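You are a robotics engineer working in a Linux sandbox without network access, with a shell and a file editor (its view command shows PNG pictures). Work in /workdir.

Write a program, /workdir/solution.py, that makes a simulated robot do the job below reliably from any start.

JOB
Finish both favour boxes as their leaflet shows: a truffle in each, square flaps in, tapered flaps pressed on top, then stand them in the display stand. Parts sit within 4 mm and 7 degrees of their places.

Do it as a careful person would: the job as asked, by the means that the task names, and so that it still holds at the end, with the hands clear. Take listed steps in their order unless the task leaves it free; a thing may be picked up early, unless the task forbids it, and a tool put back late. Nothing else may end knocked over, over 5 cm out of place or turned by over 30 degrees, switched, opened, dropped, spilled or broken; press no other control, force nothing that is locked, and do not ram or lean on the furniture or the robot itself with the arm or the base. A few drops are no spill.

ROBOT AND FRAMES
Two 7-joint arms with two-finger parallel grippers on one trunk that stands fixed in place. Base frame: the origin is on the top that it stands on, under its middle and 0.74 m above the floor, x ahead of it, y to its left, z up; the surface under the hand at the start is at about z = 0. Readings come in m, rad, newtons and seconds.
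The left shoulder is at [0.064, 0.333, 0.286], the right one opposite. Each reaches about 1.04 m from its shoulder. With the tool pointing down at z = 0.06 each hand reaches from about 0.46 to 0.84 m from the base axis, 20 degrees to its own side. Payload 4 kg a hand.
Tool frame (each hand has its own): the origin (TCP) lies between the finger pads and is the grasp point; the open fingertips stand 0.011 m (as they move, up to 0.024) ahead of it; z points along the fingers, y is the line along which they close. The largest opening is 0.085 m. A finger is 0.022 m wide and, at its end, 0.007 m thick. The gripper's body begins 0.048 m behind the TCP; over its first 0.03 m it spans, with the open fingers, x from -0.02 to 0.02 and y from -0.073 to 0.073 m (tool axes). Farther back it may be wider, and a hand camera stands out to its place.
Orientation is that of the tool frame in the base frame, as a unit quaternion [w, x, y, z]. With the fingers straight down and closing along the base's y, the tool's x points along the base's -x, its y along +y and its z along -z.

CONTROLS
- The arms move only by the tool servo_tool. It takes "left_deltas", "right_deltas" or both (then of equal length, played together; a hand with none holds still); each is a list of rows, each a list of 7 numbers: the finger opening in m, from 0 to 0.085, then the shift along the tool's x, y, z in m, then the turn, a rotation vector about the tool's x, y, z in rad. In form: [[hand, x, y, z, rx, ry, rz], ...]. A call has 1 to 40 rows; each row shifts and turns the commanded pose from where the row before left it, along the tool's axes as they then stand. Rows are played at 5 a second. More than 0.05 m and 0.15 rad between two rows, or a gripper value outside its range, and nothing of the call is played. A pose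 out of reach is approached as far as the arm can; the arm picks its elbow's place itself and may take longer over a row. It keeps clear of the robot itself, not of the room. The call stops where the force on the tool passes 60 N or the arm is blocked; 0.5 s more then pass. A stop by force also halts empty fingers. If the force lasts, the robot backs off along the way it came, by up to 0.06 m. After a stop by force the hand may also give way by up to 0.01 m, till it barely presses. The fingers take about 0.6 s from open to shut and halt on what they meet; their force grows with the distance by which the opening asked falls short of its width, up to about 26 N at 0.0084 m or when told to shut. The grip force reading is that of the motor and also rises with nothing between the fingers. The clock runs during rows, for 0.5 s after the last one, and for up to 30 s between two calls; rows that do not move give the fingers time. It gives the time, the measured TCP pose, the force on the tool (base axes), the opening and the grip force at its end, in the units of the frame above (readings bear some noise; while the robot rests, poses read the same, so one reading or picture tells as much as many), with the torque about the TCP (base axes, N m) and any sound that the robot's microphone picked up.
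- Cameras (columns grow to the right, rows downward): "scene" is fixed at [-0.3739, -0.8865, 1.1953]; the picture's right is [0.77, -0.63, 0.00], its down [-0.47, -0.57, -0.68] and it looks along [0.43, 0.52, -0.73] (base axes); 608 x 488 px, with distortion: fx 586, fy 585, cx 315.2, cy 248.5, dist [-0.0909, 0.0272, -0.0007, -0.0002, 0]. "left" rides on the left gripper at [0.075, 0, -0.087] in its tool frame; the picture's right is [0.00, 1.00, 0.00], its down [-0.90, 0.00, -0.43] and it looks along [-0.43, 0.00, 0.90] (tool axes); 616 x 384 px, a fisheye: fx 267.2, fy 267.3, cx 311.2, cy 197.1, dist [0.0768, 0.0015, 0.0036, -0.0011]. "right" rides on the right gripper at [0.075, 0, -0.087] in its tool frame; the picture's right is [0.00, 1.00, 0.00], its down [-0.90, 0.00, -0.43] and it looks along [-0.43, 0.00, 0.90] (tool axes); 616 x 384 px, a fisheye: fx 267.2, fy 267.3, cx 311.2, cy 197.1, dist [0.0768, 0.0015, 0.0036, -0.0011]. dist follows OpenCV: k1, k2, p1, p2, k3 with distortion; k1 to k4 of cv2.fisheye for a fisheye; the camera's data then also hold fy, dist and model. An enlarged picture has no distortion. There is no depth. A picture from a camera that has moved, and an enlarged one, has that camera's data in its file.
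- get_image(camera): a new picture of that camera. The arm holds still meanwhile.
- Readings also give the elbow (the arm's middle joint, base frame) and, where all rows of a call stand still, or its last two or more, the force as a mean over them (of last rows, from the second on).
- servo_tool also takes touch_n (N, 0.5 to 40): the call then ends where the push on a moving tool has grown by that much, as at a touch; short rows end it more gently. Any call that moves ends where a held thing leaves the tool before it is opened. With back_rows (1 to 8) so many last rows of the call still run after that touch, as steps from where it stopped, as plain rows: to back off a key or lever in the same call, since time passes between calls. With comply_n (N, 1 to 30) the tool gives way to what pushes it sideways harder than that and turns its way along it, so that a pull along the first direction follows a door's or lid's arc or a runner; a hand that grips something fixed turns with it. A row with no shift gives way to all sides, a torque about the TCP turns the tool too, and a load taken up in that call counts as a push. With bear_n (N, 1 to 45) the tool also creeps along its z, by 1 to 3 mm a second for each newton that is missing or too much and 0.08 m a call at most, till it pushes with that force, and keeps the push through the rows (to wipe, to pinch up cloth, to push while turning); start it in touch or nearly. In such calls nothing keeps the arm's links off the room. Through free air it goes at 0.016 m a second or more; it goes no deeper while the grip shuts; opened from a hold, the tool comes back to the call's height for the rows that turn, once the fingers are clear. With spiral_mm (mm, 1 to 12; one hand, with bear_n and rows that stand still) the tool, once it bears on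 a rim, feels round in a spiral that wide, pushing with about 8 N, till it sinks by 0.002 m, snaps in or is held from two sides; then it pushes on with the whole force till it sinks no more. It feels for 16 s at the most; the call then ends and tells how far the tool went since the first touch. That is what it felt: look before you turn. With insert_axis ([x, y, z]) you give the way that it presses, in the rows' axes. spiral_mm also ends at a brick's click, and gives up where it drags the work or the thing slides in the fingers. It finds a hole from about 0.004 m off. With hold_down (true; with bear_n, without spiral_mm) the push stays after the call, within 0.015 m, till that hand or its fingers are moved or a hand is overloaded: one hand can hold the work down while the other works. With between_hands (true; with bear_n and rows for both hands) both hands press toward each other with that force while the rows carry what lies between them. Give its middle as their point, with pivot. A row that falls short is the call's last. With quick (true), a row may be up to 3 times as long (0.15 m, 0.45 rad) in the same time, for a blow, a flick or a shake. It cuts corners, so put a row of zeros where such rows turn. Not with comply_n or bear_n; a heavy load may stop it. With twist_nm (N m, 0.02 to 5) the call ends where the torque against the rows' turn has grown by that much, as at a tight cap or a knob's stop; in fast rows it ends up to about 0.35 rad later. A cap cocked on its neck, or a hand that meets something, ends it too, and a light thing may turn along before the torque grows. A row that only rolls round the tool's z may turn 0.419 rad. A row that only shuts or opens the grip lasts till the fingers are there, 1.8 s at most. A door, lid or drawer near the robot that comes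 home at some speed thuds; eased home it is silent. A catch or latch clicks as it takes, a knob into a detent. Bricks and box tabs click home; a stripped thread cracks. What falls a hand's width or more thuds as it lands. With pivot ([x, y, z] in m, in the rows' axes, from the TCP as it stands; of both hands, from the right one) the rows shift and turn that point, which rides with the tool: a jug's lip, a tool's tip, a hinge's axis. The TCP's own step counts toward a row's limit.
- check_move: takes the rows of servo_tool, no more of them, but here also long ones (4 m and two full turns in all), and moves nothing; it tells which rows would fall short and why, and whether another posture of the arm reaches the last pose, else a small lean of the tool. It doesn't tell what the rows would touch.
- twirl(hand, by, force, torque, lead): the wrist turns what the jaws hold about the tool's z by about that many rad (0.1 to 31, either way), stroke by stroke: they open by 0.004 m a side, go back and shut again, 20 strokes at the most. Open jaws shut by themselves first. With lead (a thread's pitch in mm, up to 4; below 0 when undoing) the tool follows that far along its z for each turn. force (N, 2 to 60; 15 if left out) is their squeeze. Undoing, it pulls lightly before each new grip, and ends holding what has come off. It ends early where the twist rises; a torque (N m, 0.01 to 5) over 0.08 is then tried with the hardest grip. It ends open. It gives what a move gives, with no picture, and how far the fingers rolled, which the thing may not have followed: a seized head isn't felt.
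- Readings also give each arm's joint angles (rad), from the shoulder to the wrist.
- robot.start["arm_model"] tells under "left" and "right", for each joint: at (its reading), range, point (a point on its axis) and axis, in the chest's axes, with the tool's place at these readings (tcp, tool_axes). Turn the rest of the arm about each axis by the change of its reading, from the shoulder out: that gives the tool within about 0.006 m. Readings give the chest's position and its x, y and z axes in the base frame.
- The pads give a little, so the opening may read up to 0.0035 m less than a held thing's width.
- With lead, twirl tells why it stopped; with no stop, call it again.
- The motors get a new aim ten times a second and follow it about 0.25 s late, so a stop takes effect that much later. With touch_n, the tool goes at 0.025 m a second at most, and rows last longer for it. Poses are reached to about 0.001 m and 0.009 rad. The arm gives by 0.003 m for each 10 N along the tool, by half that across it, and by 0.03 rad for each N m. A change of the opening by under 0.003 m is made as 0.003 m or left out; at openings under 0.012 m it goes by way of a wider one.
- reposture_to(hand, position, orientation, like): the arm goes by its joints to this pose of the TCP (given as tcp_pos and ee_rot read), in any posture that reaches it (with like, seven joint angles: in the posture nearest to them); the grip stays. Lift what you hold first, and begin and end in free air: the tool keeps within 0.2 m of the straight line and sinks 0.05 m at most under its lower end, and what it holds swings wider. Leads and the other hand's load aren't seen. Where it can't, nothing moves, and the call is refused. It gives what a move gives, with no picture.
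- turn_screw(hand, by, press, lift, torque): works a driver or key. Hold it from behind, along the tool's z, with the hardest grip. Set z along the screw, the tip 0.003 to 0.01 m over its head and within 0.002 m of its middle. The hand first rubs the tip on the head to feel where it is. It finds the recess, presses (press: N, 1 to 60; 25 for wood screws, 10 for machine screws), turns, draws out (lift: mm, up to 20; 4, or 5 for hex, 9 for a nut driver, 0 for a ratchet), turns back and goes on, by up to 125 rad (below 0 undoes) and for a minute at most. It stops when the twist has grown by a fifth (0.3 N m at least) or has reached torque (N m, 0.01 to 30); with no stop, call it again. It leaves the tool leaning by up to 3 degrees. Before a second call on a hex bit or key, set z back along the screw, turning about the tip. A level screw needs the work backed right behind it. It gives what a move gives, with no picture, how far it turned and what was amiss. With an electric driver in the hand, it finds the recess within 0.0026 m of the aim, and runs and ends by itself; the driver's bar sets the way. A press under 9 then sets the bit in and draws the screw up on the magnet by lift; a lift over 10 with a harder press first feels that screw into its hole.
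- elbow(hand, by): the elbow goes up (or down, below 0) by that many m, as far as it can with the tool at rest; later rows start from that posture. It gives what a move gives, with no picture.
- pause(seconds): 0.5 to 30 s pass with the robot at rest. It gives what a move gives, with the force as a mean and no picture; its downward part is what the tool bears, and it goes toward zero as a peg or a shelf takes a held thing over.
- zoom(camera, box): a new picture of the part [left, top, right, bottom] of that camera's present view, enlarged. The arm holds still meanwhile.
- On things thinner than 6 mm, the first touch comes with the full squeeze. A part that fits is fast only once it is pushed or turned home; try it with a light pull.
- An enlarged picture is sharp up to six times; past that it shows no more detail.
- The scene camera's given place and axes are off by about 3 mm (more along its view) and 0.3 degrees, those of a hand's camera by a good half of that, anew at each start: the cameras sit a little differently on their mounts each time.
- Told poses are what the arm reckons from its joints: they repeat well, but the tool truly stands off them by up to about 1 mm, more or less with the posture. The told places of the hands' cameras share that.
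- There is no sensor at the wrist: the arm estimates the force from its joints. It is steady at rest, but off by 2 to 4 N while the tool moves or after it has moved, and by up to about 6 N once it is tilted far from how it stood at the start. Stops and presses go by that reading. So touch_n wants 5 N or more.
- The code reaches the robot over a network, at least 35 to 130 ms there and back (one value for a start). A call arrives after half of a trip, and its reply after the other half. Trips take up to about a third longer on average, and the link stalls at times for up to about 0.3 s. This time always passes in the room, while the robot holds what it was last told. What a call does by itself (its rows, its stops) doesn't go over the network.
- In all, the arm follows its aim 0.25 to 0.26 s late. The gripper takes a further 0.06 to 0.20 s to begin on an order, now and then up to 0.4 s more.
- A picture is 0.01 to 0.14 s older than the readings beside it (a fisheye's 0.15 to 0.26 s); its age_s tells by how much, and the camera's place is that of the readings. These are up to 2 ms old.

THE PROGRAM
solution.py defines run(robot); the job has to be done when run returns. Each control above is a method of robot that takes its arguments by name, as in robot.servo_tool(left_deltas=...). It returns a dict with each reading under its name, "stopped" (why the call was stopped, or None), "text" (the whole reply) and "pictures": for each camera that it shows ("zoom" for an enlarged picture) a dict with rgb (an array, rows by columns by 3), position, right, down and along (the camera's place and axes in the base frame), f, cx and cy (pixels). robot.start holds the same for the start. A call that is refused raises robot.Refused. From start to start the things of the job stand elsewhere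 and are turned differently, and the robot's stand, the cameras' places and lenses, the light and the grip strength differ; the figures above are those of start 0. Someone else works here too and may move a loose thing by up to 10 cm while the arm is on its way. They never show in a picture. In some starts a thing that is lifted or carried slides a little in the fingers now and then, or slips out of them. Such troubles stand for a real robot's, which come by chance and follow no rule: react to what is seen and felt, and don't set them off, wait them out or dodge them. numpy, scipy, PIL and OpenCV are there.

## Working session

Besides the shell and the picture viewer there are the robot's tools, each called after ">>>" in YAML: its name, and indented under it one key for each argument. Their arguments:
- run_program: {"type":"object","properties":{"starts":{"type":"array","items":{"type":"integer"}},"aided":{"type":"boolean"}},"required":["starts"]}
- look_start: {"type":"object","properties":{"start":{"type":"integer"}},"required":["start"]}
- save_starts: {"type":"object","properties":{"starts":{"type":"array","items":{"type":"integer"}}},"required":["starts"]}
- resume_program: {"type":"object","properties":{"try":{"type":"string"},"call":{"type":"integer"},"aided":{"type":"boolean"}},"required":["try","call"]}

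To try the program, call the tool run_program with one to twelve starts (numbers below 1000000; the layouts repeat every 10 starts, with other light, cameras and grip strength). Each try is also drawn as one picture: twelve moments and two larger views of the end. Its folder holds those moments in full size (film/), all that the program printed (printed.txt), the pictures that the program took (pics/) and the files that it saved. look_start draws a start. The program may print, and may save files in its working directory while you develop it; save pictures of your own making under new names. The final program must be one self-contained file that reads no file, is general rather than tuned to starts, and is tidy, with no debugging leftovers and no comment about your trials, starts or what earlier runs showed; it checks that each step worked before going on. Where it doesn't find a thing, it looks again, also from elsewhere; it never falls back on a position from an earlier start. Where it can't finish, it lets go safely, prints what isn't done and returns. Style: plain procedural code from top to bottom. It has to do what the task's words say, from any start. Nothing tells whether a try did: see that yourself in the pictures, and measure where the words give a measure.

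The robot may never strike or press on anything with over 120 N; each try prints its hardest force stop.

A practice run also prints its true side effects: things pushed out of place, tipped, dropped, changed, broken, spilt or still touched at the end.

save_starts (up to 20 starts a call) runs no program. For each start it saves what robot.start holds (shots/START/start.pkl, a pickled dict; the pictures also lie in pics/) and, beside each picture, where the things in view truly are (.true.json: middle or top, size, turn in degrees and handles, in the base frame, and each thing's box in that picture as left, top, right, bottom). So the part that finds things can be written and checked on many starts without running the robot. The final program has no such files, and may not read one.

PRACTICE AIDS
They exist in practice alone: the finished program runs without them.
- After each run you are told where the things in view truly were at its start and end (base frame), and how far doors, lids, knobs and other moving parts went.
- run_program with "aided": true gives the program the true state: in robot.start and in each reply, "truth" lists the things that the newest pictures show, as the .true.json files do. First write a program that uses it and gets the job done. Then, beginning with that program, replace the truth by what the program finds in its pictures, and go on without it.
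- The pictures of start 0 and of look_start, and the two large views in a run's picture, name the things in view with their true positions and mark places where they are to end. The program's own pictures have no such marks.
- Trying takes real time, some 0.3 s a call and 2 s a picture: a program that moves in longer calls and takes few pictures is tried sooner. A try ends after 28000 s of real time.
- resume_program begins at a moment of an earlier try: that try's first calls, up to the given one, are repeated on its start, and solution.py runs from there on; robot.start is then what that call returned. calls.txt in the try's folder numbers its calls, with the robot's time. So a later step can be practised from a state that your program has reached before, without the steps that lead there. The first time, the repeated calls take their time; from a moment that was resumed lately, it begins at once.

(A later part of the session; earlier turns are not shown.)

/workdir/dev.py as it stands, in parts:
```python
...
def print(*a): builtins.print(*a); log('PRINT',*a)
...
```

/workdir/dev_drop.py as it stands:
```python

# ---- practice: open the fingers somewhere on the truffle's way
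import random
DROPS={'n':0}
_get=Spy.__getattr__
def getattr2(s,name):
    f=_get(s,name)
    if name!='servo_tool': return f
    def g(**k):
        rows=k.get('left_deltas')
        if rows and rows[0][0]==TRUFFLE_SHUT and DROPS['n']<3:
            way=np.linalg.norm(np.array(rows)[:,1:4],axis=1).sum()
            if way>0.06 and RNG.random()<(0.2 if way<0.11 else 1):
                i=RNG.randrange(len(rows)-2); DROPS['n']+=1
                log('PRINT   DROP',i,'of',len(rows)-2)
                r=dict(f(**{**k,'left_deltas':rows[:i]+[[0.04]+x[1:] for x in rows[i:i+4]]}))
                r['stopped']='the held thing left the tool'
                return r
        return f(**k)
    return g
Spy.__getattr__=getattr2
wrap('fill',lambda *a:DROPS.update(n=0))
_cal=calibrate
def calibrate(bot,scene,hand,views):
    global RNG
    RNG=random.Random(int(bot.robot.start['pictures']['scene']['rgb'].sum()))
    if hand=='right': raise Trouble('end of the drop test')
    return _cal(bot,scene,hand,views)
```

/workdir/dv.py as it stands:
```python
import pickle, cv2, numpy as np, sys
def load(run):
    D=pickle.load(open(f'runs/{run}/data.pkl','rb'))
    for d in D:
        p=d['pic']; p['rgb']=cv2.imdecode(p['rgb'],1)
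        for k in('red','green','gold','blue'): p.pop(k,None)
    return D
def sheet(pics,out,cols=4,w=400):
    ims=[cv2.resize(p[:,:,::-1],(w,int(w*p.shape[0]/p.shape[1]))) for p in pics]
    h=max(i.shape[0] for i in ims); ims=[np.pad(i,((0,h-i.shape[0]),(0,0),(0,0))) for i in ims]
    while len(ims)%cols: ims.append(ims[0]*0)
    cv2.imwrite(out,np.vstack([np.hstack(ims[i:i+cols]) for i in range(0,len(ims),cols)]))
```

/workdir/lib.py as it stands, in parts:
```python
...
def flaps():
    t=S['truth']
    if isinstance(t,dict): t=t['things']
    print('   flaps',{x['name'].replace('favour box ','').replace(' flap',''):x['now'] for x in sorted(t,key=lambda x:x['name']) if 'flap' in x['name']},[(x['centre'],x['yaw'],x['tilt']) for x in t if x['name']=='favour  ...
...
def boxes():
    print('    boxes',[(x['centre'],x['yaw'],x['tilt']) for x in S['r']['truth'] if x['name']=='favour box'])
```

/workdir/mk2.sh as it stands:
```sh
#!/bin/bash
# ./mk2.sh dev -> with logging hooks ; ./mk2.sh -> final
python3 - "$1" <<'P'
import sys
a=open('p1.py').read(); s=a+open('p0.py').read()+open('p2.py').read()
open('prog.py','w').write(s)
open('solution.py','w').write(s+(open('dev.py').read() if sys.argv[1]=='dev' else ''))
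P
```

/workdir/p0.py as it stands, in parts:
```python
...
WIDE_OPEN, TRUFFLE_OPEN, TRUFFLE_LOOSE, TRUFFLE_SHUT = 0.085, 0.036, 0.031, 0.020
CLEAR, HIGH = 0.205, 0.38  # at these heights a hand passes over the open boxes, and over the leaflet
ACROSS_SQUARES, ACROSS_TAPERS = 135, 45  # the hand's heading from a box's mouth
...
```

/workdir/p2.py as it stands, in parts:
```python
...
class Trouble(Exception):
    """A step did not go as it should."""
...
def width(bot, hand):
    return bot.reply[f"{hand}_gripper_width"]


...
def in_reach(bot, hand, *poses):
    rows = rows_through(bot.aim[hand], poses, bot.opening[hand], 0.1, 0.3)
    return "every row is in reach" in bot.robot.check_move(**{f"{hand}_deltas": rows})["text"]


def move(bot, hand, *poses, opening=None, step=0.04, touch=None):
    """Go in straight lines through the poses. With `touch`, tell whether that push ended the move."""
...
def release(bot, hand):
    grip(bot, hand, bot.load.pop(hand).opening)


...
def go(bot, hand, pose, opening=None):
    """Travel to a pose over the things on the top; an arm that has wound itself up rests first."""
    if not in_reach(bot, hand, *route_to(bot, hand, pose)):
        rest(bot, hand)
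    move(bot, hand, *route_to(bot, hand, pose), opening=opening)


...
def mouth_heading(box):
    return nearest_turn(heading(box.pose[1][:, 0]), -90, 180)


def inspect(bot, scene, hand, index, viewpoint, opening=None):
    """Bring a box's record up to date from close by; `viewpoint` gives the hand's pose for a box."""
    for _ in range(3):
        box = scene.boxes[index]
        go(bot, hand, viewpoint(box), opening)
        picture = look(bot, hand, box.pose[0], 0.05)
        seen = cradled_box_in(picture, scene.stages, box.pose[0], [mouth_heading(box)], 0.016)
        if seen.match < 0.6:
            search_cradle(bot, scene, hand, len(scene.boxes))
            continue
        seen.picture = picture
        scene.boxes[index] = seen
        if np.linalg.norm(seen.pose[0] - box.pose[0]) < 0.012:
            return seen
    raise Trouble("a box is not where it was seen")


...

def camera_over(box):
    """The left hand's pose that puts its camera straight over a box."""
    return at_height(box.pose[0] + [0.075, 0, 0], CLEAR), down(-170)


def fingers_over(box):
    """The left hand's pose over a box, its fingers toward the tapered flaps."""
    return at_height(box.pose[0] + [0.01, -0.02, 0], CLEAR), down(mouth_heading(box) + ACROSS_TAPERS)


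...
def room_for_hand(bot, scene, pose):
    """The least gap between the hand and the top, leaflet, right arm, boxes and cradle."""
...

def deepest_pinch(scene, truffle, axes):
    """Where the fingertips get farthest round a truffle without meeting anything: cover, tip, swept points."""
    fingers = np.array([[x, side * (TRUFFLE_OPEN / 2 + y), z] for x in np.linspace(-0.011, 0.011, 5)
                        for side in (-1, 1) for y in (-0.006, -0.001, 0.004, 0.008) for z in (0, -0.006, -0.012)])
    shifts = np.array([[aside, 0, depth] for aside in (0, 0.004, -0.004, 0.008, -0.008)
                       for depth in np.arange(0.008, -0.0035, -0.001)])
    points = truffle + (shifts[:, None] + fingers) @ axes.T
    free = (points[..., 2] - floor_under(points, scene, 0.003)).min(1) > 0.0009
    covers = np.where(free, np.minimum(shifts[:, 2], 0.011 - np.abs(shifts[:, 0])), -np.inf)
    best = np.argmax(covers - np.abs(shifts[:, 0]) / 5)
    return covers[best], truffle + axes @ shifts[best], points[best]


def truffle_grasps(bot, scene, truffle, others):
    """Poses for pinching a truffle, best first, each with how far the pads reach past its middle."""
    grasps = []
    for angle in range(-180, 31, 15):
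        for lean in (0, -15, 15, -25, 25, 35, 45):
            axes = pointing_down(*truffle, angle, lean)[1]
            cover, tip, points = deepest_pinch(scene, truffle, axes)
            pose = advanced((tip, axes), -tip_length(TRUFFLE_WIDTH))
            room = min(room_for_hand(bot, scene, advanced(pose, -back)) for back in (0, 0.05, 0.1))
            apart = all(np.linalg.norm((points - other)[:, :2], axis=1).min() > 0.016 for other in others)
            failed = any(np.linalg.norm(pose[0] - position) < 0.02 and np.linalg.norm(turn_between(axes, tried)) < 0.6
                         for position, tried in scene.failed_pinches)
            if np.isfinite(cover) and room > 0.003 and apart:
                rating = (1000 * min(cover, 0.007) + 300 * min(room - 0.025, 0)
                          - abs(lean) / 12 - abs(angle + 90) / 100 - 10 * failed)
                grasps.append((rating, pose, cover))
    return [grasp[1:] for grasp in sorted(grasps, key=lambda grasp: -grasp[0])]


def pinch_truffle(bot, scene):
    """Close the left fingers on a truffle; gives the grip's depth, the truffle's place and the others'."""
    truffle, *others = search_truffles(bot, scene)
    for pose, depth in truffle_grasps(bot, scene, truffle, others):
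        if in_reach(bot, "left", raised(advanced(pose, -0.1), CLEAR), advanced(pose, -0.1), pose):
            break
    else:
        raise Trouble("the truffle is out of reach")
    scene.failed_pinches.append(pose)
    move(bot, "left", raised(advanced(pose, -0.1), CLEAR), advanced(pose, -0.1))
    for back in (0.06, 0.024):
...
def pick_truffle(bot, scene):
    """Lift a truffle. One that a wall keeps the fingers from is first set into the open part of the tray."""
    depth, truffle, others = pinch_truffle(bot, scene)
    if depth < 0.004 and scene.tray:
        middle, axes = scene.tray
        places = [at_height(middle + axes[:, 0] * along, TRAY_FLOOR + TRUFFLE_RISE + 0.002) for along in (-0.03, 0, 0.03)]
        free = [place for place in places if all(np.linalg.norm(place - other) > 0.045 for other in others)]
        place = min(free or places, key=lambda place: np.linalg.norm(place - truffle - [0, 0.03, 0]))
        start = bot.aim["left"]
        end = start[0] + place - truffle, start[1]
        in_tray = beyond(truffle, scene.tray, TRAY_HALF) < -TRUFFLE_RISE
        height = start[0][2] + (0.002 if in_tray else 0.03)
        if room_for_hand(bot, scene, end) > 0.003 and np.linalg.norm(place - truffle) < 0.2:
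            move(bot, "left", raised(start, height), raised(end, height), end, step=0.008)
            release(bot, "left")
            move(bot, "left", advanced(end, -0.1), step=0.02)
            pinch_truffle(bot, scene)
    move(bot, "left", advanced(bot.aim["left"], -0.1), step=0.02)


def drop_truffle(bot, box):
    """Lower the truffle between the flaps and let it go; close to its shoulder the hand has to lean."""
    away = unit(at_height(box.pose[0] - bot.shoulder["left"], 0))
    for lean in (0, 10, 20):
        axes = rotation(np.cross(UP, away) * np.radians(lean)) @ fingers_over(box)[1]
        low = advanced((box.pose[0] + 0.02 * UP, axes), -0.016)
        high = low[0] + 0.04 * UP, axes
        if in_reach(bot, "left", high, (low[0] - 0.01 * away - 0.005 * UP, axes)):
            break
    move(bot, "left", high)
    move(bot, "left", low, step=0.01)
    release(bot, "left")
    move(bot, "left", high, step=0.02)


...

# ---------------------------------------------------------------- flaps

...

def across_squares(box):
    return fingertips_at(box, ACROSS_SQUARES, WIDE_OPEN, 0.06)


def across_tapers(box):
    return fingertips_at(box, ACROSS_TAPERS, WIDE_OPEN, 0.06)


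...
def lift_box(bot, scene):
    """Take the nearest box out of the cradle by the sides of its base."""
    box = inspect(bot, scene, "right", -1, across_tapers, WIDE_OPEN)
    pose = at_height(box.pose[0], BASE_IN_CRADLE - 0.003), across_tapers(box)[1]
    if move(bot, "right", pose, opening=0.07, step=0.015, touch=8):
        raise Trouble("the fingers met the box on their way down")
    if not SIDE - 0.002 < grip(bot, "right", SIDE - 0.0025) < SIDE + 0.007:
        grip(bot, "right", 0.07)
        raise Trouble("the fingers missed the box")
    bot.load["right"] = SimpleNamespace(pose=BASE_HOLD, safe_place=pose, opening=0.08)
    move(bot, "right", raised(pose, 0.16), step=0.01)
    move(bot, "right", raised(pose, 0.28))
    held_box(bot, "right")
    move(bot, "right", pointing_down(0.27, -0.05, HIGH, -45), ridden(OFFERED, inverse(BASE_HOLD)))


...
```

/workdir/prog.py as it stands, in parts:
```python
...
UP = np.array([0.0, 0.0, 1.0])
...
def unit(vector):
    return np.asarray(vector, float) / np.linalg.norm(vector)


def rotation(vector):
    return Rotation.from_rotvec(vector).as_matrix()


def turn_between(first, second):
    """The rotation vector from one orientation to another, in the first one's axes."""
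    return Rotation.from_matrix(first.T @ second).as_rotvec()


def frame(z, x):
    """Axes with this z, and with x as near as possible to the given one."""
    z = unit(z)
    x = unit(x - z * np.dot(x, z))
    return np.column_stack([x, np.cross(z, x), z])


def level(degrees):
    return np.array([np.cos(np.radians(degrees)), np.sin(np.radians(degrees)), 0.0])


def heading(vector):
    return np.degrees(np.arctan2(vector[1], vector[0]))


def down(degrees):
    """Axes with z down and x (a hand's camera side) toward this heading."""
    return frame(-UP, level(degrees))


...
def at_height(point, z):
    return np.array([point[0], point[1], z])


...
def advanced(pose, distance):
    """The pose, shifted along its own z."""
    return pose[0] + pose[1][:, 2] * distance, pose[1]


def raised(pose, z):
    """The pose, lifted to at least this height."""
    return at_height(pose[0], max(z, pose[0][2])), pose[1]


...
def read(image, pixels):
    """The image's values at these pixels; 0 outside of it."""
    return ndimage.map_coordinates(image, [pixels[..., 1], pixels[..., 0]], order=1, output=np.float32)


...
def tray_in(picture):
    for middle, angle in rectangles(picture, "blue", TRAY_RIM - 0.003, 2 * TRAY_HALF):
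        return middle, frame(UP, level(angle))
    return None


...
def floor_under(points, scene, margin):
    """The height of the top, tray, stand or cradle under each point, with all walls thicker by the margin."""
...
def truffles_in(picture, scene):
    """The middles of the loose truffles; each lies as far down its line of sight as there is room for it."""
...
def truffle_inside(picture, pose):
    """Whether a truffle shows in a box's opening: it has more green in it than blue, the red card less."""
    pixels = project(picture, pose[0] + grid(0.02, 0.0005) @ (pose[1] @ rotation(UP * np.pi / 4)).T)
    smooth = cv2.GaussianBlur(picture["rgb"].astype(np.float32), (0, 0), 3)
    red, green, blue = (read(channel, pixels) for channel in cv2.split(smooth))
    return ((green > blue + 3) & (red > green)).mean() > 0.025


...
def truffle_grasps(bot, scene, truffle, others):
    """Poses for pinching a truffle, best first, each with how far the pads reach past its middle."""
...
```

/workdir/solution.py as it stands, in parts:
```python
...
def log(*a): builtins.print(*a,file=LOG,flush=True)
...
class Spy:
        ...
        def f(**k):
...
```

View /workdir/v.png

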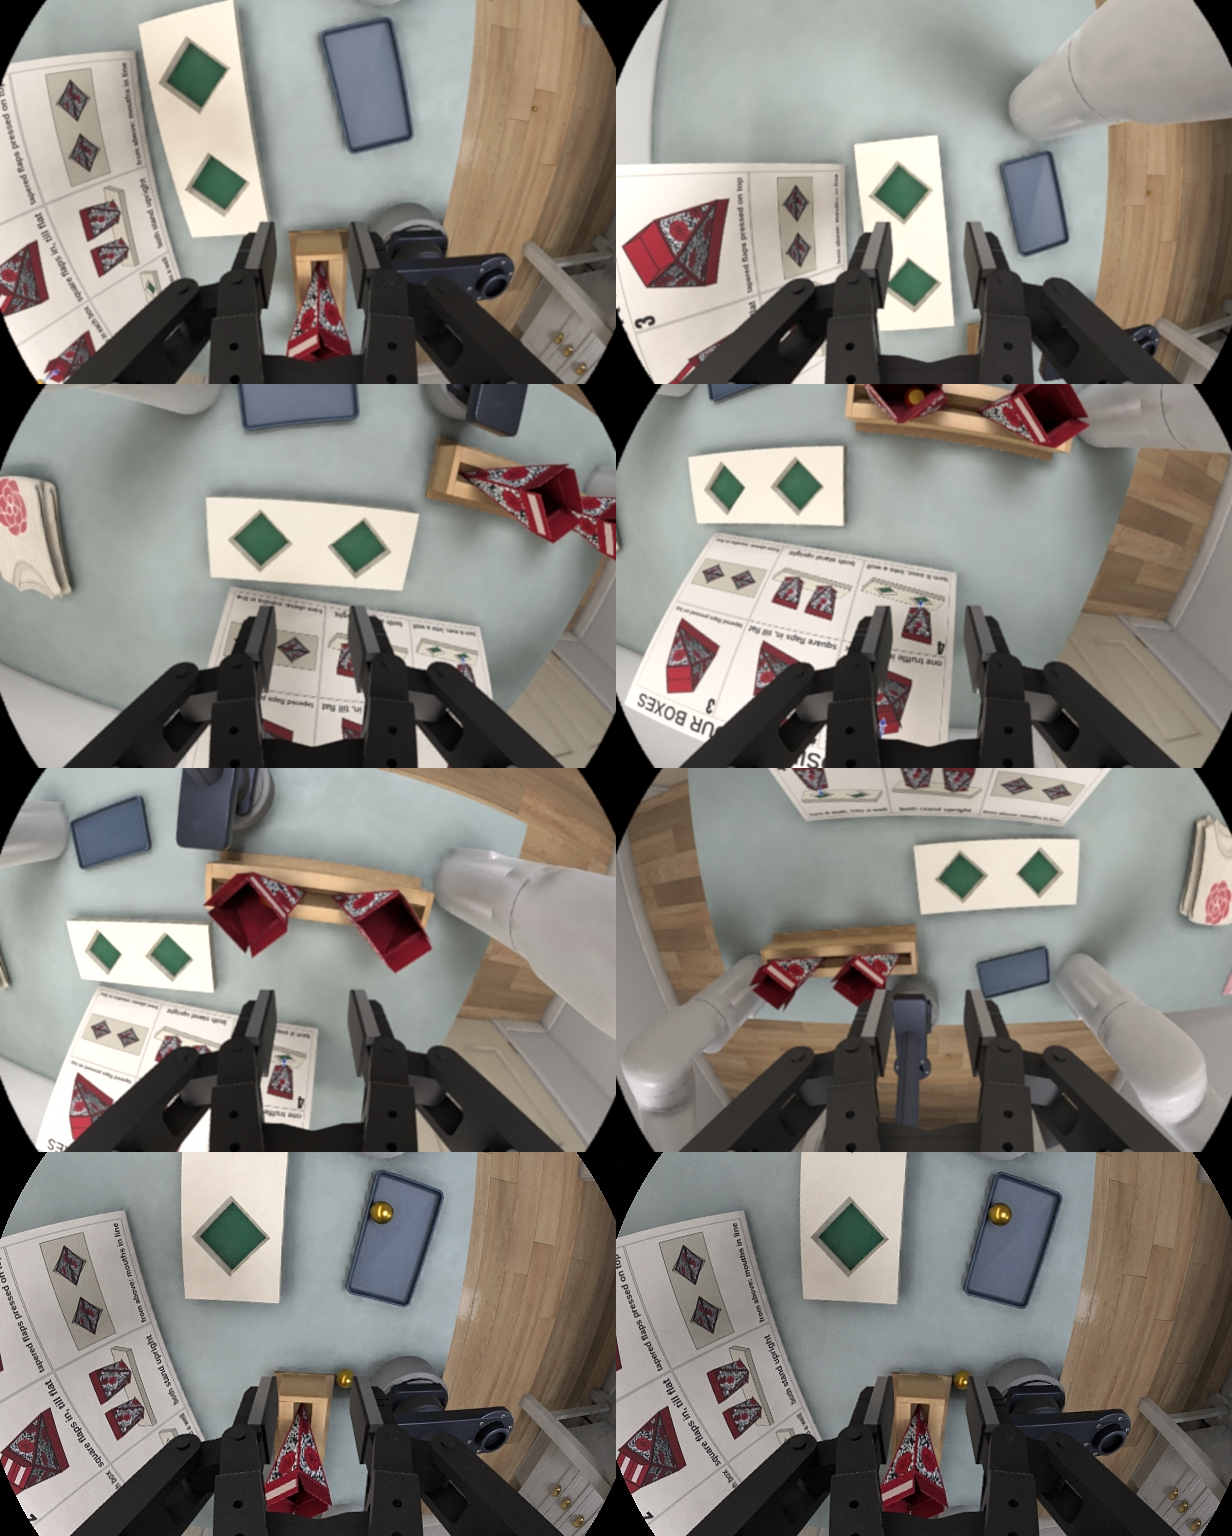

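```bash
cd /workdir && python3 - <<'P'
s=open('p2.py').read()
def rep(a,b):
    global s
    assert s.count(a)==1,(s.count(a),a)
    s=s.replace(a,b)
rep('''def camera_over(box):
    """The left hand's pose that puts its camera straight over a box."""
    return at_height(box.pose[0] + [0.075, 0, 0], CLEAR), down(-170)


def fingers_over(box):
    """The left hand's pose over a box, its fingers toward the tapered flaps."""
    return at_height(box.pose[0] + [0.01, -0.02, 0], CLEAR), down(mouth_heading(box) + ACROSS_TAPERS)
''','''def camera_over(_, box):
    """The left hand's pose that puts its camera straight over a box."""
    return at_height(box.pose[0] + [0.075, 0, 0], CLEAR), down(-170)


def fingers_over(bot, box):
    """The left hand's pose that holds a truffle straight over a box; close to its shoulder it has to lean."""
    away = unit(at_height(box.pose[0] - bot.shoulder["left"], 0))
    for lean in (0, 10, 20):
        axes = rotation(np.cross(UP, away) * np.radians(lean)) @ down(mouth_heading(box) + ACROSS_TAPERS)
        pose = advanced((box.pose[0] + 0.06 * UP, axes), -0.016)
        if in_reach(bot, "left", pose, (pose[0] - 0.01 * away - 0.045 * UP, axes)):
            break
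    return pose
''')
rep('go(bot, hand, viewpoint(box), opening)','go(bot, hand, viewpoint(bot, box), opening)')
rep('def across_squares(box):','def across_squares(_, box):')
rep('def across_tapers(box):','def across_tapers(_, box):')
rep('across_tapers(box)[1]','across_tapers(bot, box)[1]')
rep('for lean in (0, -15, 15, -25, 25, 35, 45):','for lean in (0, -15, 15, -25, 25, -35, 35, 45):')
rep('''            pinch_truffle(bot, scene)
    move(bot, "left", advanced(bot.aim["left"], -0.1), step=0.02)
''','''            pinch_truffle(bot, scene)
''')
rep('"""Lift a truffle. One','"""Grip a truffle. One')
a=s.index('def drop_truffle'); b=s.index('# ---------------------------------------------------------------- flaps')
s=s[:a]+'''def carry_truffle(bot, scene, box):
    """Bring the truffle beside a box: low and clear of the cradle, so that one that slips does not bounce away."""
    start, axes = bot.aim["left"], down(mouth_heading(box) + ACROSS_TAPERS)
    x = max(other.pose[0][0] for other in scene.boxes) + 0.115
    y = scene.boxes[-1].pose[0][1]
    places = [x, (start[0][1] + y - 0.13) / 2, LOW], [x, y, LOW], [x, y, CLEAR], [x, box.pose[0][1], CLEAR]
    route = [raised(start, LOW)] + [(np.array(place), axes) for place in places]
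    if not (way_is_free(bot, scene, route) and in_reach(bot, "left", *route)):
        route = [advanced(start, -0.1)]
    move(bot, "left", *route, step=0.02)


def fill(bot, scene, index):
    if "left" not in bot.load:
        box = inspect(bot, scene, "left", index, camera_over, TRUFFLE_OPEN)
        if truffle_inside(box.picture, box.pose):
            return
        pick_truffle(bot, scene)
        carry_truffle(bot, scene, box)
    box = inspect(bot, scene, "left", index, fingers_over)
    if width(bot, "left") < TRUFFLE_SHUT + 0.0015:
        release(bot, "left")
        raise Trouble("the truffle slipped from the fingers")
    position, axes = fingers_over(bot, box)
    move(bot, "left", (position, axes), (position - 0.04 * UP, axes), step=0.01)
    release(bot, "left")
    box = inspect(bot, scene, "left", index, camera_over, TRUFFLE_OPEN)
    if not truffle_inside(box.picture, box.pose):
        raise Trouble("the truffle is not in the box")


'''+s[b:]
rep('''def deepest_pinch(''','''def way_is_free(bot, scene, route):
    """Whether hand and fingers get along these straight lines without meeting anything."""
    for (start, axes), (end, end_axes) in zip(route, route[1:]):
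        for share in np.linspace(0, 1, 12):
            pose = start + (end - start) * share, axes @ rotation(turn_between(axes, end_axes) * share)
            if room_for_hand(bot, scene, pose) < 0.002 or floor_under(pose[0][None], scene, 0.04) > pose[0][2] - 0.04:
                return False
    return True


def deepest_pinch(''')
rep('''    move(bot, "left", (position, axes), (position - 0.04 * UP, axes), step=0.01)
    release(bot, "left")
''','''    move(bot, "left", (position, axes))
    move(bot, "left", (position - 0.04 * UP, axes), step=0.01)
    release(bot, "left")
    move(bot, "left", (position, axes), step=0.02)
''')
open('p2.py','w').write(s)
s=open('p0.py').read()
rep('''CLEAR, HIGH = 0.205, 0.38  # at these heights a hand passes over the open boxes, and over the leaflet''',
'''LOW, CLEAR, HIGH = 0.07, 0.205, 0.38  # at these heights a hand passes over the stand, the boxes, the leaflet''')
open('p0.py','w').write(s)
P
./mk2.sh dev; cat t9.py | head -40; python3 -c "
import pickle;s=pickle.load(open('shots/0/start.pkl','rb'));print(s['arm_model']['right']['point'][0],s['chest position'])"; ls shots/0 shots/0/pics
```

```text
from dv import *
from prog import *
import glob,time
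np.set_printoptions(precision=1,suppress=True,linewidth=200)
for run in sorted(glob.glob('runs/01[34]_*')):
    for i,d in enumerate(load(run[5:])):
        if d['tag']!='search_truffles': continue
        K=d['K']; p=d['pic']; st=K['display stand'][0]; ax=level(st['yaw'])
        scene=SimpleNamespace(wells=[(np.array(st['centre'])+s*0.065*ax,frame(UP,ax)) for s in(-1,1)],boxes=[SimpleNamespace(pose=(at_height(b['centre'],0.13),None)) for b in K['favour box']],tray=tray_in(p),failed_pinches=[])
        T=truffles_in(p,scene); true=[np.array(t['centre']) for t in K['wrapped truffle'] if t['centre'][2]<0.05]
        err=[min((t-x for x in true),key=np.linalg.norm)*1000 for t in T]
        bad=len(T)!=len(true) or max(np.linalg.norm(e) for e in err)>3.2 or scene.tray is None
        if bad or '37' in run:
            print(run,i,len(T),len(true),err,scene.tray is not None)
        if run.endswith('37') and i==16:
            bot=SimpleNamespace(shoulder={'right':np.array([0.06,-0.33,0.157])}); t0=time.time()
            G=truffle_grasps(bot,scene,T[0],[]); print(time.time()-t0,[(g[0][0]*1000,round(heading(g[0][1][:,0])),g[0][1][:,2],g[1]) for g in G[:3]])
[0.06, -0.33, -0.1283] [-0.0001, -0.0001, 0.2858]
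shots/0:
pics
start.pkl

shots/0/pics:
000_left.json
000_left.png
000_left.true.json
000_right.json
000_right.png
000_right.true.json
000_scene.json
000_scene.png
000_scene.true.json
```

```bash
cd /workdir && cat > t10.py <<'P'
from dv import *
import prog
from prog import *
import glob,time
np.set_printoptions(precision=1,suppress=True,linewidth=200)
prog.in_reach=lambda *a:True
out=[]
prog.move=lambda bot,hand,*route,**k:out.append(len(route))
n=bad=0
for run in sorted(glob.glob('runs/014_*')):
    for i,d in enumerate(load(run[5:])):
        if d['tag']!='search_truffles': continue
        K=d['K']; p=d['pic']; st=K['display stand'][0]; ax=level(st['yaw'])
        boxes=sorted([SimpleNamespace(pose=(at_height(b['centre'],0.13),down(b['yaw']))) for b in K['favour box']],key=lambda b:-b.pose[0][1])
        scene=SimpleNamespace(wells=[(np.array(st['centre'])+s*0.065*ax,frame(UP,ax)) for s in(-1,1)],boxes=boxes,tray=tray_in(p),failed_pinches=[])
        T=sorted(truffles_in(p,scene),key=lambda t:-t[1])
        if not T: continue
        bot=SimpleNamespace(shoulder={'right':np.array([0.06,-0.33,0.157])})
        G=truffle_grasps(bot,scene,T[0],T[1:])
        if not G: print(run,'none'); continue
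        bot.aim={'left':G[0][0]}; carry_truffle(bot,scene,boxes[0]); n+=1
        if out[-1]==1: bad+=1; print(run,i,T[0]*1000,round(heading(G[0][0][1][:,0])),G[0][0][1][:,2],G[0][1])
print(n,bad)
P
python3 t10.py
```

```text
34 0
```

```bash
cd /workdir && python3 - <<'P'
s=open('dev_drop.py').read()
a=s.index("        if rows and rows[0][0]"); b=s.index("        return f(**k)")
s=s[:a]+'''        if rows and rows[0][0]==TRUFFLE_SHUT and DROPS['n']<2 and np.linalg.norm(np.array(rows)[:,1:4],axis=1).sum()>0.03:
            if DROPS.get('at') is None: DROPS['at']=RNG.randrange(48)
            i=DROPS['at']; DROPS['at']-=len(rows)
            if i<len(rows):
                DROPS['n']+=1; DROPS['at']=None
                log('PRINT   DROP',i,'of',len(rows))
                r=dict(f(**{**k,'left_deltas':rows[:i]+[[0.04]+x[1:] for x in (rows+[rows[-1]]*4)[i:i+4]][:40-i]}))
                r['stopped']='the held thing left the tool'
                return r
'''+s[b:]
s=s.replace("DROPS.update(n=0)","DROPS.update(n=0,at=None)")
s=s.replace("raise Trouble('end of the drop test')","raise bot.robot.Refused('end of the drop test')")
s+='''
def print(*a): log('PRINT',*a)
'''
open('dev_drop.py','w').write(s)
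P
./mk2.sh dev && cat dev_drop.py >> solution.py && python3 -c "import solution" && echo ok
```

```text
ok
```

>>> run_program:
  starts: [20,21,23,24,25,26]
  aided: true

```text
start 20: the program ran to its end; ended at 195 s after 117 calls; force stops 0; side effects: none; picture: runs/017_start20/film.png
truly, at the start (base frame, m): display stand middle [0.209, -0.188, 0.011], turned -84.0 degrees; favour box middle [0.11, 0.181, 0.07], turned -87.0 degrees; wrapped truffle middle [0.079, -0.161, 0.015], turned -96.0 degrees; favour box middle [0.116, 0.051, 0.07], turned -87.0 degrees; wrapped truffle middle [0.041, -0.249, 0.015], turned 18.0 degrees; favour box leaflet middle [0.412, 0.061, 0.133], turned -89.0 degrees; second favour box back square flap middle [0.135, 0.035, 0.143], turned to 6.0 degrees (shut 90.0, open 6.0); second favour box back tapered flap middle [0.136, 0.072, 0.143], turned to -15.0 degrees (shut 90.0, open -15.0); second favour box front tapered flap middle [0.098, 0.03, 0.144], turned to -16.0 degrees (shut 90.0, open -16.0); second favour box front square flap middle [0.1, 0.067, 0.144], turned to 5.0 degrees (shut 90.0, open 5.0); folded cream t-shirt middle [0.312, -0.655, 0.031], turned -89.0 degrees; first favour box back square flap middle [0.129, 0.165, 0.143], turned to 6.0 degrees (shut 90.0, open 6.0); folded cream t-shirt middle [0.315, -0.651, 0.01], turned -91.0 degrees; first favour box back tapered flap middle [0.131, 0.202, 0.143], turned to -15.0 degrees (shut 90.0, open -15.0); first favour box front tapered flap middle [0.093, 0.16, 0.144], turned to -16.0 degrees (shut 90.0, open -16.0); first favour box front square flap middle [0.094, 0.197, 0.144], turned to 5.0 degrees (shut 90.0, open 5.0)
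truly, at the end (base frame, m): display stand middle [0.209, -0.188, 0.011], turned -84.0 degrees; favour box middle [0.11, 0.181, 0.07], turned -87.0 degrees; wrapped truffle middle [0.166, -0.044, 0.011], turned -32.0 degrees; favour box middle [0.116, 0.051, 0.07], turned -87.0 degrees; wrapped truffle middle [0.041, -0.249, 0.015], turned 18.0 degrees; second favour box back square flap middle [0.135, 0.035, 0.143], turned to 6.0 degrees (shut 90.0, open 6.0); second favour box front tapered flap middle [0.098, 0.03, 0.144], turned to -16.0 degrees (shut 90.0, open -16.0); second favour box back tapered flap middle [0.136, 0.072, 0.143], turned to -15.0 degrees (shut 90.0, open -15.0); second favour box front square flap middle [0.1, 0.067, 0.144], turned to 5.0 degrees (shut 90.0, open 5.0); folded cream t-shirt middle [0.312, -0.655, 0.031], turned -89.0 degrees; first favour box back square flap middle [0.129, 0.165, 0.143], turned to 6.0 degrees (shut 90.0, open 6.0); favour box leaflet middle [0.412, 0.061, 0.133], turned -89.0 degrees; first favour box front tapered flap middle [0.093, 0.16, 0.144], turned to -16.0 degrees (shut 90.0, open -16.0); folded cream t-shirt middle [0.315, -0.651, 0.01], turned -91.0 degrees; first favour box back tapered flap middle [0.131, 0.202, 0.143], turned to -15.0 degrees (shut 90.0, open -15.0); first favour box front square flap middle [0.094, 0.197, 0.144], turned to 5.0 degrees (shut 90.0, open 5.0)
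truly, parts that move: second favour box back square flap turns from 90 (shut) to 6 (open) degrees: 6 at the start, 6 to 6 on the way, 6 at the end; second favour box back tapered flap turns from 90 (shut) to -15 (open) degrees: -15 at the start, -15 to -15 on the way, -15 at the end; second favour box front tapered flap turns from 90 (shut) to -16 (open) degrees: -16 at the start, -16 to -16 on the way, -16 at the end; second favour box front square flap turns from 90 (shut) to 5 (open) degrees: 5 at the start, 5 to 5 on the way, 5 at the end; first favour box back square flap turns from 90 (shut) to 6 (open) degrees: 6 at the start, 6 to 6 on the way, 6 at the end; first favour box back tapered flap turns from 90 (shut) to -15 (open) degrees: -15 at the start, -15 to -15 on the way, -15 at the end; first favour box front tapered flap turns from 90 (shut) to -16 (open) degrees: -16 at the start, -16 to -16 on the way, -16 at the end; first favour box front square flap turns from 90 (shut) to 5 (open) degrees: 5 at the start, 5 to 5 on the way, 5 at the end

start 21: the program ran to its end; ended at 478 s after 296 calls; force stops 0; side effects: fav truffle1 on the floor; picture: runs/017_start21/film.png
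truly, at the start (base frame, m): display stand middle [0.25, -0.147, 0.011], turned -85.0 degrees; favour box middle [0.113, 0.193, 0.07], turned -88.0 degrees; wrapped truffle middle [0.07, -0.144, 0.015], turned 148.0 degrees; favour box middle [0.118, 0.063, 0.07], turned -88.0 degrees; wrapped truffle middle [0.099, -0.229, 0.015], turned 109.0 degrees; favour box leaflet middle [0.436, -0.043, 0.133], turned -91.0 degrees; second favour box back square flap middle [0.137, 0.047, 0.143], turned to 6.0 degrees (shut 90.0, open 6.0); second favour box back tapered flap middle [0.139, 0.084, 0.143], turned to -15.0 degrees (shut 90.0, open -15.0); second favour box front tapered flap middle [0.101, 0.042, 0.144], turned to -16.0 degrees (shut 90.0, open -16.0); second favour box front square flap middle [0.103, 0.079, 0.144], turned to 5.0 degrees (shut 90.0, open 5.0); first favour box back square flap middle [0.132, 0.177, 0.143], turned to 6.0 degrees (shut 90.0, open 6.0); first favour box back tapered flap middle [0.134, 0.214, 0.143], turned to -15.0 degrees (shut 90.0, open -15.0); first favour box front tapered flap middle [0.095, 0.172, 0.144], turned to -16.0 degrees (shut 90.0, open -16.0); first favour box front square flap middle [0.097, 0.209, 0.144], turned to 5.0 degrees (shut 90.0, open 5.0); box cradle middle [0.114, 0.128, 0.029], turned -88.0 degrees; folded cream t-shirt middle [0.312, -0.655, 0.031], turned -89.0 degrees
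truly, at the end (base frame, m): display stand middle [0.25, -0.147, 0.011], turned -85.0 degrees; favour box middle [0.113, 0.193, 0.07], turned -87.0 degrees; favour box middle [0.118, 0.063, 0.07], turned -88.0 degrees; folded cream t-shirt middle [0.312, -0.655, 0.031], turned -89.0 degrees; folded cream t-shirt middle [0.315, -0.651, 0.01], turned -91.0 degrees; first favour box back tapered flap middle [0.134, 0.214, 0.143], turned to -15.1 degrees (shut 90.0, open -15.0); first favour box front square flap middle [0.098, 0.209, 0.144], turned to 5.0 degrees (shut 90.0, open 5.0); first favour box back square flap middle [0.132, 0.177, 0.143], turned to 6.0 degrees (shut 90.0, open 6.0)
truly, parts that move: second favour box back square flap turns from 90 (shut) to 6 (open) degrees: 6 at the start, 6 to 6 on the way, 6 at the end; second favour box back tapered flap turns from 90 (shut) to -15 (open) degrees: -15 at the start, -15 to -15 on the way, -15 at the end; second favour box front tapered flap turns from 90 (shut) to -16 (open) degrees: -16 at the start, -16 to -16 on the way, -16 at the end; second favour box front square flap turns from 90 (shut) to 5 (open) degrees: 5 at the start, 5 to 5 on the way, 5 at the end; first favour box back square flap turns from 90 (shut) to 6 (open) degrees: 6 at the start, 6 to 6 on the way, 6 at the end; first favour box back tapered flap turns from 90 (shut) to -15 (open) degrees: -15 at the start, -15.1 to -15 on the way, -15.1 at the end; first favour box front tapered flap turns from 90 (shut) to -16 (open) degrees: -16 at the start, -16.8 to -16 on the way, -16.8 at the end; first favour box front square flap turns from 90 (shut) to 5 (open) degrees: 5 at the start, 5 to 5 on the way, 5 at the end

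start 23: the program ran to its end; ended at 224 s after 145 calls; force stops 0; side effects: none; picture: runs/017_start23/film.png
truly, at the start (base frame, m): display stand middle [0.219, -0.187, 0.011], turned -99.0 degrees; favour box middle [0.111, 0.175, 0.07], turned -90.0 degrees; wrapped truffle middle [0.069, -0.168, 0.015], turned -47.0 degrees; favour box middle [0.111, 0.045, 0.07], turned -90.0 degrees; wrapped truffle middle [0.078, -0.251, 0.015], turned 5.0 degrees; favour box leaflet middle [0.422, 0.009, 0.133], turned -91.0 degrees; folded cream t-shirt middle [0.312, -0.655, 0.031], turned -89.0 degrees; folded cream t-shirt middle [0.315, -0.651, 0.01], turned -91.0 degrees; second favour box back square flap middle [0.129, 0.029, 0.143], turned to 6.0 degrees (shut 90.0, open 6.0); second favour box back tapered flap middle [0.133, 0.065, 0.143], turned to -15.0 degrees (shut 90.0, open -15.0); second favour box front tapered flap middle [0.093, 0.025, 0.144], turned to -16.0 degrees (shut 90.0, open -16.0); second favour box front square flap middle [0.096, 0.062, 0.144], turned to 5.0 degrees (shut 90.0, open 5.0); first favour box back square flap middle [0.129, 0.159, 0.143], turned to 6.0 degrees (shut 90.0, open 6.0); first favour box back tapered flap middle [0.133, 0.195, 0.143], turned to -15.0 degrees (shut 90.0, open -15.0); first favour box front tapered flap middle [0.093, 0.155, 0.144], turned to -16.0 degrees (shut 90.0, open -16.0); first favour box front square flap middle [0.096, 0.192, 0.144], turned to 5.0 degrees (shut 90.0, open 5.0)
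truly, at the end (base frame, m): display stand middle [0.219, -0.187, 0.011], turned -99.0 degrees; favour box middle [0.112, 0.175, 0.07], turned -90.0 degrees; favour box middle [0.112, 0.045, 0.07], turned -90.0 degrees; wrapped truffle middle [0.113, 0.046, 0.072], turned 17.0 degrees; folded cream t-shirt middle [0.312, -0.655, 0.031], turned -89.0 degrees; folded cream t-shirt middle [0.315, -0.651, 0.01], turned -91.0 degrees; first favour box back tapered flap middle [0.135, 0.195, 0.142], turned to -17.5 degrees (shut 90.0, open -15.0); first favour box front square flap middle [0.099, 0.192, 0.144], turned to 5.0 degrees (shut 90.0, open 5.0)
truly, parts that move: second favour box back square flap turns from 90 (shut) to 6 (open) degrees: 6 at the start, 6 to 6 on the way, 6 at the end; second favour box back tapered flap turns from 90 (shut) to -15 (open) degrees: -15 at the start, -15.8 to -15 on the way, -15.8 at the end; second favour box front tapered flap turns from 90 (shut) to -16 (open) degrees: -16 at the start, -16 to -16 on the way, -16 at the end; second favour box front square flap turns from 90 (shut) to 5 (open) degrees: 5 at the start, 5 to 5 on the way, 5 at the end; first favour box back square flap turns from 90 (shut) to 6 (open) degrees: 6 at the start, 6 to 6 on the way, 6 at the end; first favour box back tapered flap turns from 90 (shut) to -15 (open) degrees: -15 at the start, -17.5 to -15 on the way, -17.5 at the end; first favour box front tapered flap turns from 90 (shut) to -16 (open) degrees: -16 at the start, -17.5 to -16 on the way, -17.5 at the end; first favour box front square flap turns from 90 (shut) to 5 (open) degrees: 5 at the start, 5 to 5 on the way, 5 at the end

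start 24: the program ran to its end; ended at 199 s after 122 calls; force stops 0; side effects: none; picture: runs/017_start24/film.png
truly, at the start (base frame, m): display stand middle [0.247, -0.251, 0.011], turned -83.0 degrees; favour box middle [0.152, 0.176, 0.07], turned -93.0 degrees; wrapped truffle middle [0.031, -0.179, 0.015], turned 20.0 degrees; favour box middle [0.146, 0.046, 0.07], turned -93.0 degrees; wrapped truffle middle [0.114, -0.265, 0.011], turned -160.0 degrees; favour box leaflet middle [0.444, -0.047, 0.133], turned -94.0 degrees; second favour box back square flap middle [0.164, 0.029, 0.143], turned to 6.0 degrees (shut 90.0, open 6.0); second favour box back tapered flap middle [0.169, 0.065, 0.143], turned to -15.0 degrees (shut 90.0, open -15.0); second favour box front tapered flap middle [0.127, 0.027, 0.144], turned to -16.0 degrees (shut 90.0, open -16.0); second favour box front square flap middle [0.132, 0.063, 0.144], turned to 5.0 degrees (shut 90.0, open 5.0); folded cream t-shirt middle [0.312, -0.655, 0.031], turned -89.0 degrees; first favour box back square flap middle [0.17, 0.159, 0.143], turned to 6.0 degrees (shut 90.0, open 6.0); folded cream t-shirt middle [0.315, -0.651, 0.01], turned -91.0 degrees; first favour box front tapered flap middle [0.133, 0.157, 0.144], turned to -16.0 degrees (shut 90.0, open -16.0); first favour box back tapered flap middle [0.175, 0.195, 0.143], turned to -15.0 degrees (shut 90.0, open -15.0); first favour box front square flap middle [0.138, 0.193, 0.144], turned to 5.0 degrees (shut 90.0, open 5.0)
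truly, at the end (base frame, m): display stand middle [0.247, -0.251, 0.011], turned -83.0 degrees; favour box middle [0.15, 0.176, 0.07], turned -93.0 degrees; wrapped truffle middle [0.147, 0.045, 0.069], turned -165.0 degrees; favour box middle [0.147, 0.046, 0.07], turned -93.0 degrees; folded cream t-shirt middle [0.312, -0.655, 0.031], turned -89.0 degrees; folded cream t-shirt middle [0.315, -0.651, 0.01], turned -91.0 degrees; first favour box back tapered flap middle [0.17, 0.195, 0.144], turned to -15.0 degrees (shut 90.0, open -15.0); first favour box front square flap middle [0.134, 0.193, 0.143], turned to 5.0 degrees (shut 90.0, open 5.0); first favour box back square flap middle [0.165, 0.159, 0.144], turned to 6.0 degrees (shut 90.0, open 6.0)
truly, parts that move: second favour box back square flap turns from 90 (shut) to 6 (open) degrees: 6 at the start, 6 to 6 on the way, 6 at the end; second favour box back tapered flap turns from 90 (shut) to -15 (open) degrees: -15 at the start, -18 to -15 on the way, -18 at the end; second favour box front tapered flap turns from 90 (shut) to -16 (open) degrees: -16 at the start, -16 to -16 on the way, -16 at the end; second favour box front square flap turns from 90 (shut) to 5 (open) degrees: 5 at the start, 5 to 5 on the way, 5 at the end; first favour box back square flap turns from 90 (shut) to 6 (open) degrees: 6 at the start, 6 to 6 on the way, 6 at the end; first favour box front tapered flap turns from 90 (shut) to -16 (open) degrees: -16 at the start, -16.5 to -16 on the way, -16.5 at the end; first favour box back tapered flap turns from 90 (shut) to -15 (open) degrees: -15 at the start, -15 to -15 on the way, -15 at the end; first favour box front square flap turns from 90 (shut) to 5 (open) degrees: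 5 at the start, 5 to 5 on the way, 5 at the end

start 25: the program ran to its end; ended at 406 s after 276 calls; force stops 0; side effects: fav truffle1 on the floor; picture: runs/017_start25/film.png
truly, at the start (base frame, m): display stand middle [0.226, -0.173, 0.011], turned -92.0 degrees; favour box middle [0.111, 0.175, 0.07], turned -90.0 degrees; wrapped truffle middle [0.104, -0.164, 0.015], turned -60.0 degrees; favour box middle [0.111, 0.045, 0.07], turned -90.0 degrees; wrapped truffle middle [0.094, -0.222, 0.015], turned -20.0 degrees; favour box leaflet middle [0.442, 0.015, 0.133], turned -95.0 degrees; second favour box back square flap middle [0.129, 0.029, 0.143], turned to 6.0 degrees (shut 90.0, open 6.0); second favour box back tapered flap middle [0.133, 0.065, 0.143], turned to -15.0 degrees (shut 90.0, open -15.0); second favour box front tapered flap middle [0.093, 0.025, 0.144], turned to -16.0 degrees (shut 90.0, open -16.0); first favour box back square flap middle [0.129, 0.159, 0.143], turned to 6.0 degrees (shut 90.0, open 6.0); first favour box back tapered flap middle [0.133, 0.195, 0.143], turned to -15.0 degrees (shut 90.0, open -15.0); first favour box front tapered flap middle [0.093, 0.155, 0.144], turned to -16.0 degrees (shut 90.0, open -16.0); folded cream t-shirt middle [0.312, -0.655, 0.031], turned -89.0 degrees; box cradle middle [0.11, 0.11, 0.029], turned -90.0 degrees; folded cream t-shirt middle [0.315, -0.651, 0.01], turned -91.0 degrees; truffle tray middle [0.099, -0.193, 0.006], turned -100.0 degrees
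truly, at the end (base frame, m): display stand middle [0.226, -0.173, 0.011], turned -92.0 degrees; favour box middle [0.111, 0.175, 0.07], turned -90.0 degrees; favour box middle [0.111, 0.045, 0.07], turned -90.0 degrees; folded cream t-shirt middle [0.312, -0.655, 0.031], turned -89.0 degrees; folded cream t-shirt middle [0.315, -0.651, 0.01], turned -91.0 degrees; first favour box back tapered flap middle [0.133, 0.195, 0.143], turned to -15.0 degrees (shut 90.0, open -15.0); first favour box front square flap middle [0.097, 0.191, 0.144], turned to 5.0 degrees (shut 90.0, open 5.0)
truly, parts that move: second favour box back square flap turns from 90 (shut) to 6 (open) degrees: 6 at the start, 6 to 6 on the way, 6 at the end; second favour box back tapered flap turns from 90 (shut) to -15 (open) degrees: -15 at the start, -15 to -15 on the way, -15 at the end; second favour box front tapered flap turns from 90 (shut) to -16 (open) degrees: -16 at the start, -16 to -16 on the way, -16 at the end; first favour box back square flap turns from 90 (shut) to 6 (open) degrees: 6 at the start, 6 to 6 on the way, 6 at the end; first favour box back tapered flap turns from 90 (shut) to -15 (open) degrees: -15 at the start, -15 to -15 on the way, -15 at the end; first favour box front tapered flap turns from 90 (shut) to -16 (open) degrees: -16 at the start, -16 to -16 on the way, -16 at the end; first favour box front square flap turns from 90 (shut) to 5 (open) degrees: 5 at the start, 5 to 5 on the way, 5 at the end; second favour box front square flap turns from 90 (shut) to 5 (open) degrees: 5 at the start, 5 to 5 on the way, 5 at the end

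start 26: the program ran to its end; ended at 238 s after 163 calls; force stops 0; side effects: none; picture: runs/017_start26/film.png
truly, at the start (base frame, m): display stand middle [0.211, -0.264, 0.011], turned 86.0 degrees; favour box middle [0.152, 0.177, 0.07], turned -93.0 degrees; wrapped truffle middle [0.045, -0.166, 0.015], turned -62.0 degrees; favour box middle [0.144, 0.047, 0.07], turned -93.0 degrees; wrapped truffle middle [0.057, -0.224, 0.015], turned 151.0 degrees; favour box leaflet middle [0.418, -0.022, 0.133], turned -82.0 degrees; second favour box back square flap middle [0.162, 0.029, 0.143], turned to 6.0 degrees (shut 90.0, open 6.0); second favour box back tapered flap middle [0.167, 0.065, 0.143], turned to -15.0 degrees (shut 90.0, open -15.0); second favour box front tapered flap middle [0.125, 0.028, 0.144], turned to -16.0 degrees (shut 90.0, open -16.0); second favour box front square flap middle [0.131, 0.064, 0.144], turned to 5.0 degrees (shut 90.0, open 5.0); first favour box back square flap middle [0.169, 0.159, 0.143], turned to 6.0 degrees (shut 90.0, open 6.0); folded cream t-shirt middle [0.312, -0.655, 0.031], turned -89.0 degrees; folded cream t-shirt middle [0.315, -0.651, 0.01], turned -91.0 degrees; first favour box back tapered flap middle [0.175, 0.195, 0.143], turned to -15.0 degrees (shut 90.0, open -15.0); first favour box front tapered flap middle [0.133, 0.158, 0.144], turned to -16.0 degrees (shut 90.0, open -16.0); first favour box front square flap middle [0.138, 0.194, 0.144], turned to 5.0 degrees (shut 90.0, open 5.0)
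truly, at the end (base frame, m): display stand middle [0.211, -0.264, 0.011], turned 86.0 degrees; favour box middle [0.149, 0.177, 0.07], turned -93.0 degrees; wrapped truffle middle [0.209, 0.068, 0.011], turned 136.0 degrees; favour box middle [0.144, 0.047, 0.07], turned -93.0 degrees; folded cream t-shirt middle [0.312, -0.655, 0.031], turned -89.0 degrees; folded cream t-shirt middle [0.315, -0.651, 0.01], turned -91.0 degrees; first favour box back tapered flap middle [0.167, 0.196, 0.144], turned to -15.0 degrees (shut 90.0, open -15.0); first favour box front square flap middle [0.13, 0.195, 0.143], turned to 5.0 degrees (shut 90.0, open 5.0); first favour box back square flap middle [0.161, 0.16, 0.144], turned to 6.0 degrees (shut 90.0, open 6.0)
truly, parts that move: second favour box back square flap turns from 90 (shut) to 6 (open) degrees: 6 at the start, 6 to 6 on the way, 6 at the end; second favour box back tapered flap turns from 90 (shut) to -15 (open) degrees: -15 at the start, -15 to -15 on the way, -15 at the end; second favour box front tapered flap turns from 90 (shut) to -16 (open) degrees: -16 at the start, -16 to -16 on the way, -16 at the end; second favour box front square flap turns from 90 (shut) to 5 (open) degrees: 5 at the start, 5 to 5 on the way, 5 at the end; first favour box back square flap turns from 90 (shut) to 6 (open) degrees: 6 at the start, 6 to 6 on the way, 6 at the end; first favour box back tapered flap turns from 90 (shut) to -15 (open) degrees: -15 at the start, -15 to -15 on the way, -15 at the end; first favour box front tapered flap turns from 90 (shut) to -16 (open) degrees: -16 at the start, -22.6 to -16 on the way, -22.6 at the end; first favour box front square flap turns from 90 (shut) to 5 (open) degrees: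 5 at the start, 5 to 5 on the way, 5 at the end
```

```bash
cd /workdir && cat > dr.sh <<'E'
#!/bin/bash
# summary of a drop test
for d in runs/$1_*; do echo "== $d"; awk '/DROP/{d=2;print;next} d>0&&/ t[0-9]+ l/{print "     at",$4,$5,$6,$7;d=0} /MOVED wrapped/{sub(/.*->/,"     ->");print} /PRINT/&&!/held thing slipped/{print} /pinch depth/{print}' $d/log.txt | sed 's/  */ /g; s/PRINT//' | uniq -c | sed 's/^ *1 //; s/  */ /g' | tr '\n' '|' | sed 's/| DROP/\n DROP/g' | cut -c1-330; echo; done
E
chmod +x dr.sh; ./dr.sh 017
```

```text
== runs/017_start20
 pinch depth 7.0
 DROP 27 of 40| -> [0.166, -0.044, 0.011] -32.0 0| at [230.5 30.7 70.1] F| 6 Trying again: the truffle is no longer in its place.| Stopping: the truffle is no longer in its place. Not done: filling the boxes, folding the square flaps, folding the tapered flaps, standing the boxes.| The left hand stays where it is: the left hand 

== runs/017_start21
 pinch depth 2.0| -> [0.058, -0.166, 0.017] 150.0 2| pinch depth 8.0
 DROP 3 of 5| -> [0.484, 0.821, -0.72] -47.0 51| at [235.3 190.8 204.4] F| -> [0.492, 0.842, -0.671] 12.0 158| -> [0.509, 0.906, -0.728] -61.0 84| pinch depth 1.0| -> [0.065, -0.196, 0.016] 109.0 0| pinch depth 7.0
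 DROP 27 of 38| -> [0.228, 0.129, 0.012] 171.0 89| at [235. 99.5 206.7] F| pinch depth 7.0| 7 Trying again: no truffle is to be seen.| Stopping: no truffle is to be seen. Not done: filling the boxes, folding the square flaps, folding the tapered flaps, standing the boxes.|

== runs/017_start23
 pinch depth 8.0
 DROP 7 of 40| -> [0.138, -0.065, 0.011] 17.0 0| at [ 149.9 -146.3 70.| pinch depth 7.0
 DROP 0 of 33| at [152.5 -71.5 70.5] F| -> [0.132, -0.129, 0.011] 22.0 0| Trying again: the truffle is no longer in its place.| pinch depth 8.0| pinch depth 7.0
 DROP 7 of 33| -> [0.142, -0.204, 0.013] 52.0 48| at [ 214.6 -169.6 70.5]| pinch depth 8.0| Stopping: end of the drop test. Not done: folding the square flaps, folding the tapered flaps, standing the boxes.|

== runs/017_start24
 pinch depth 7.0
 DROP 21 of 40| -> [0.246, 0.065, 0.011] -92.0 161| at [268.6 -33. 70.1] F| pinch depth 7.0
 DROP 17 of 39| -> [0.259, -0.012, 0.011] 125.0 130| at [268.1 3.4 69.9] F| 2 pinch depth 8.0| Stopping: end of the drop test. Not done: folding the square flaps, folding the tapered flaps, standing the boxes.|

== runs/017_start25
 pinch depth 8.0
 DROP 25 of 34| -> [0.134, 0.454, -0.039] -40.0 72| at [226.4 120. 204.3] F| -> [0.131, 0.467, -0.087] -53.0 32| -> [0.108, 0.594, -0.727] -54.0 48| pinch depth 7.0
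 DROP 33 of 40| -> [0.229, 0.096, 0.011] -81.0 0| at [226.1 158.2 204.7] F| pinch depth 7.0| -> [0.165, 0.013, 0.013] 11.0 77| -> [0.167, 0.007, 0.012] 49.0 106| -> [0.163, -0.008, 0.011] 64.0 130| pinch depth 4.0| 7 Trying again: no truffle is to be seen.| Stopping: no truffle is to be seen. Not done: filling the boxes, folding

== runs/017_start26
 pinch depth 8.0
 DROP 38 of 40| -> [0.239, 0.132, 0.018] -63.0 96| at [269.1 178.5 205.1] F| -> [0.209, 0.068, 0.011] 136.0 103| pinch depth 7.0
 DROP 13 of 17| at [157.7 174. 205.1] F| 7 Trying again: the truffle is out of reach.| Stopping: the truffle is out of reach. Not done: filling the boxes, folding the square flaps, folding the tapered flaps, standing the boxes.|
```

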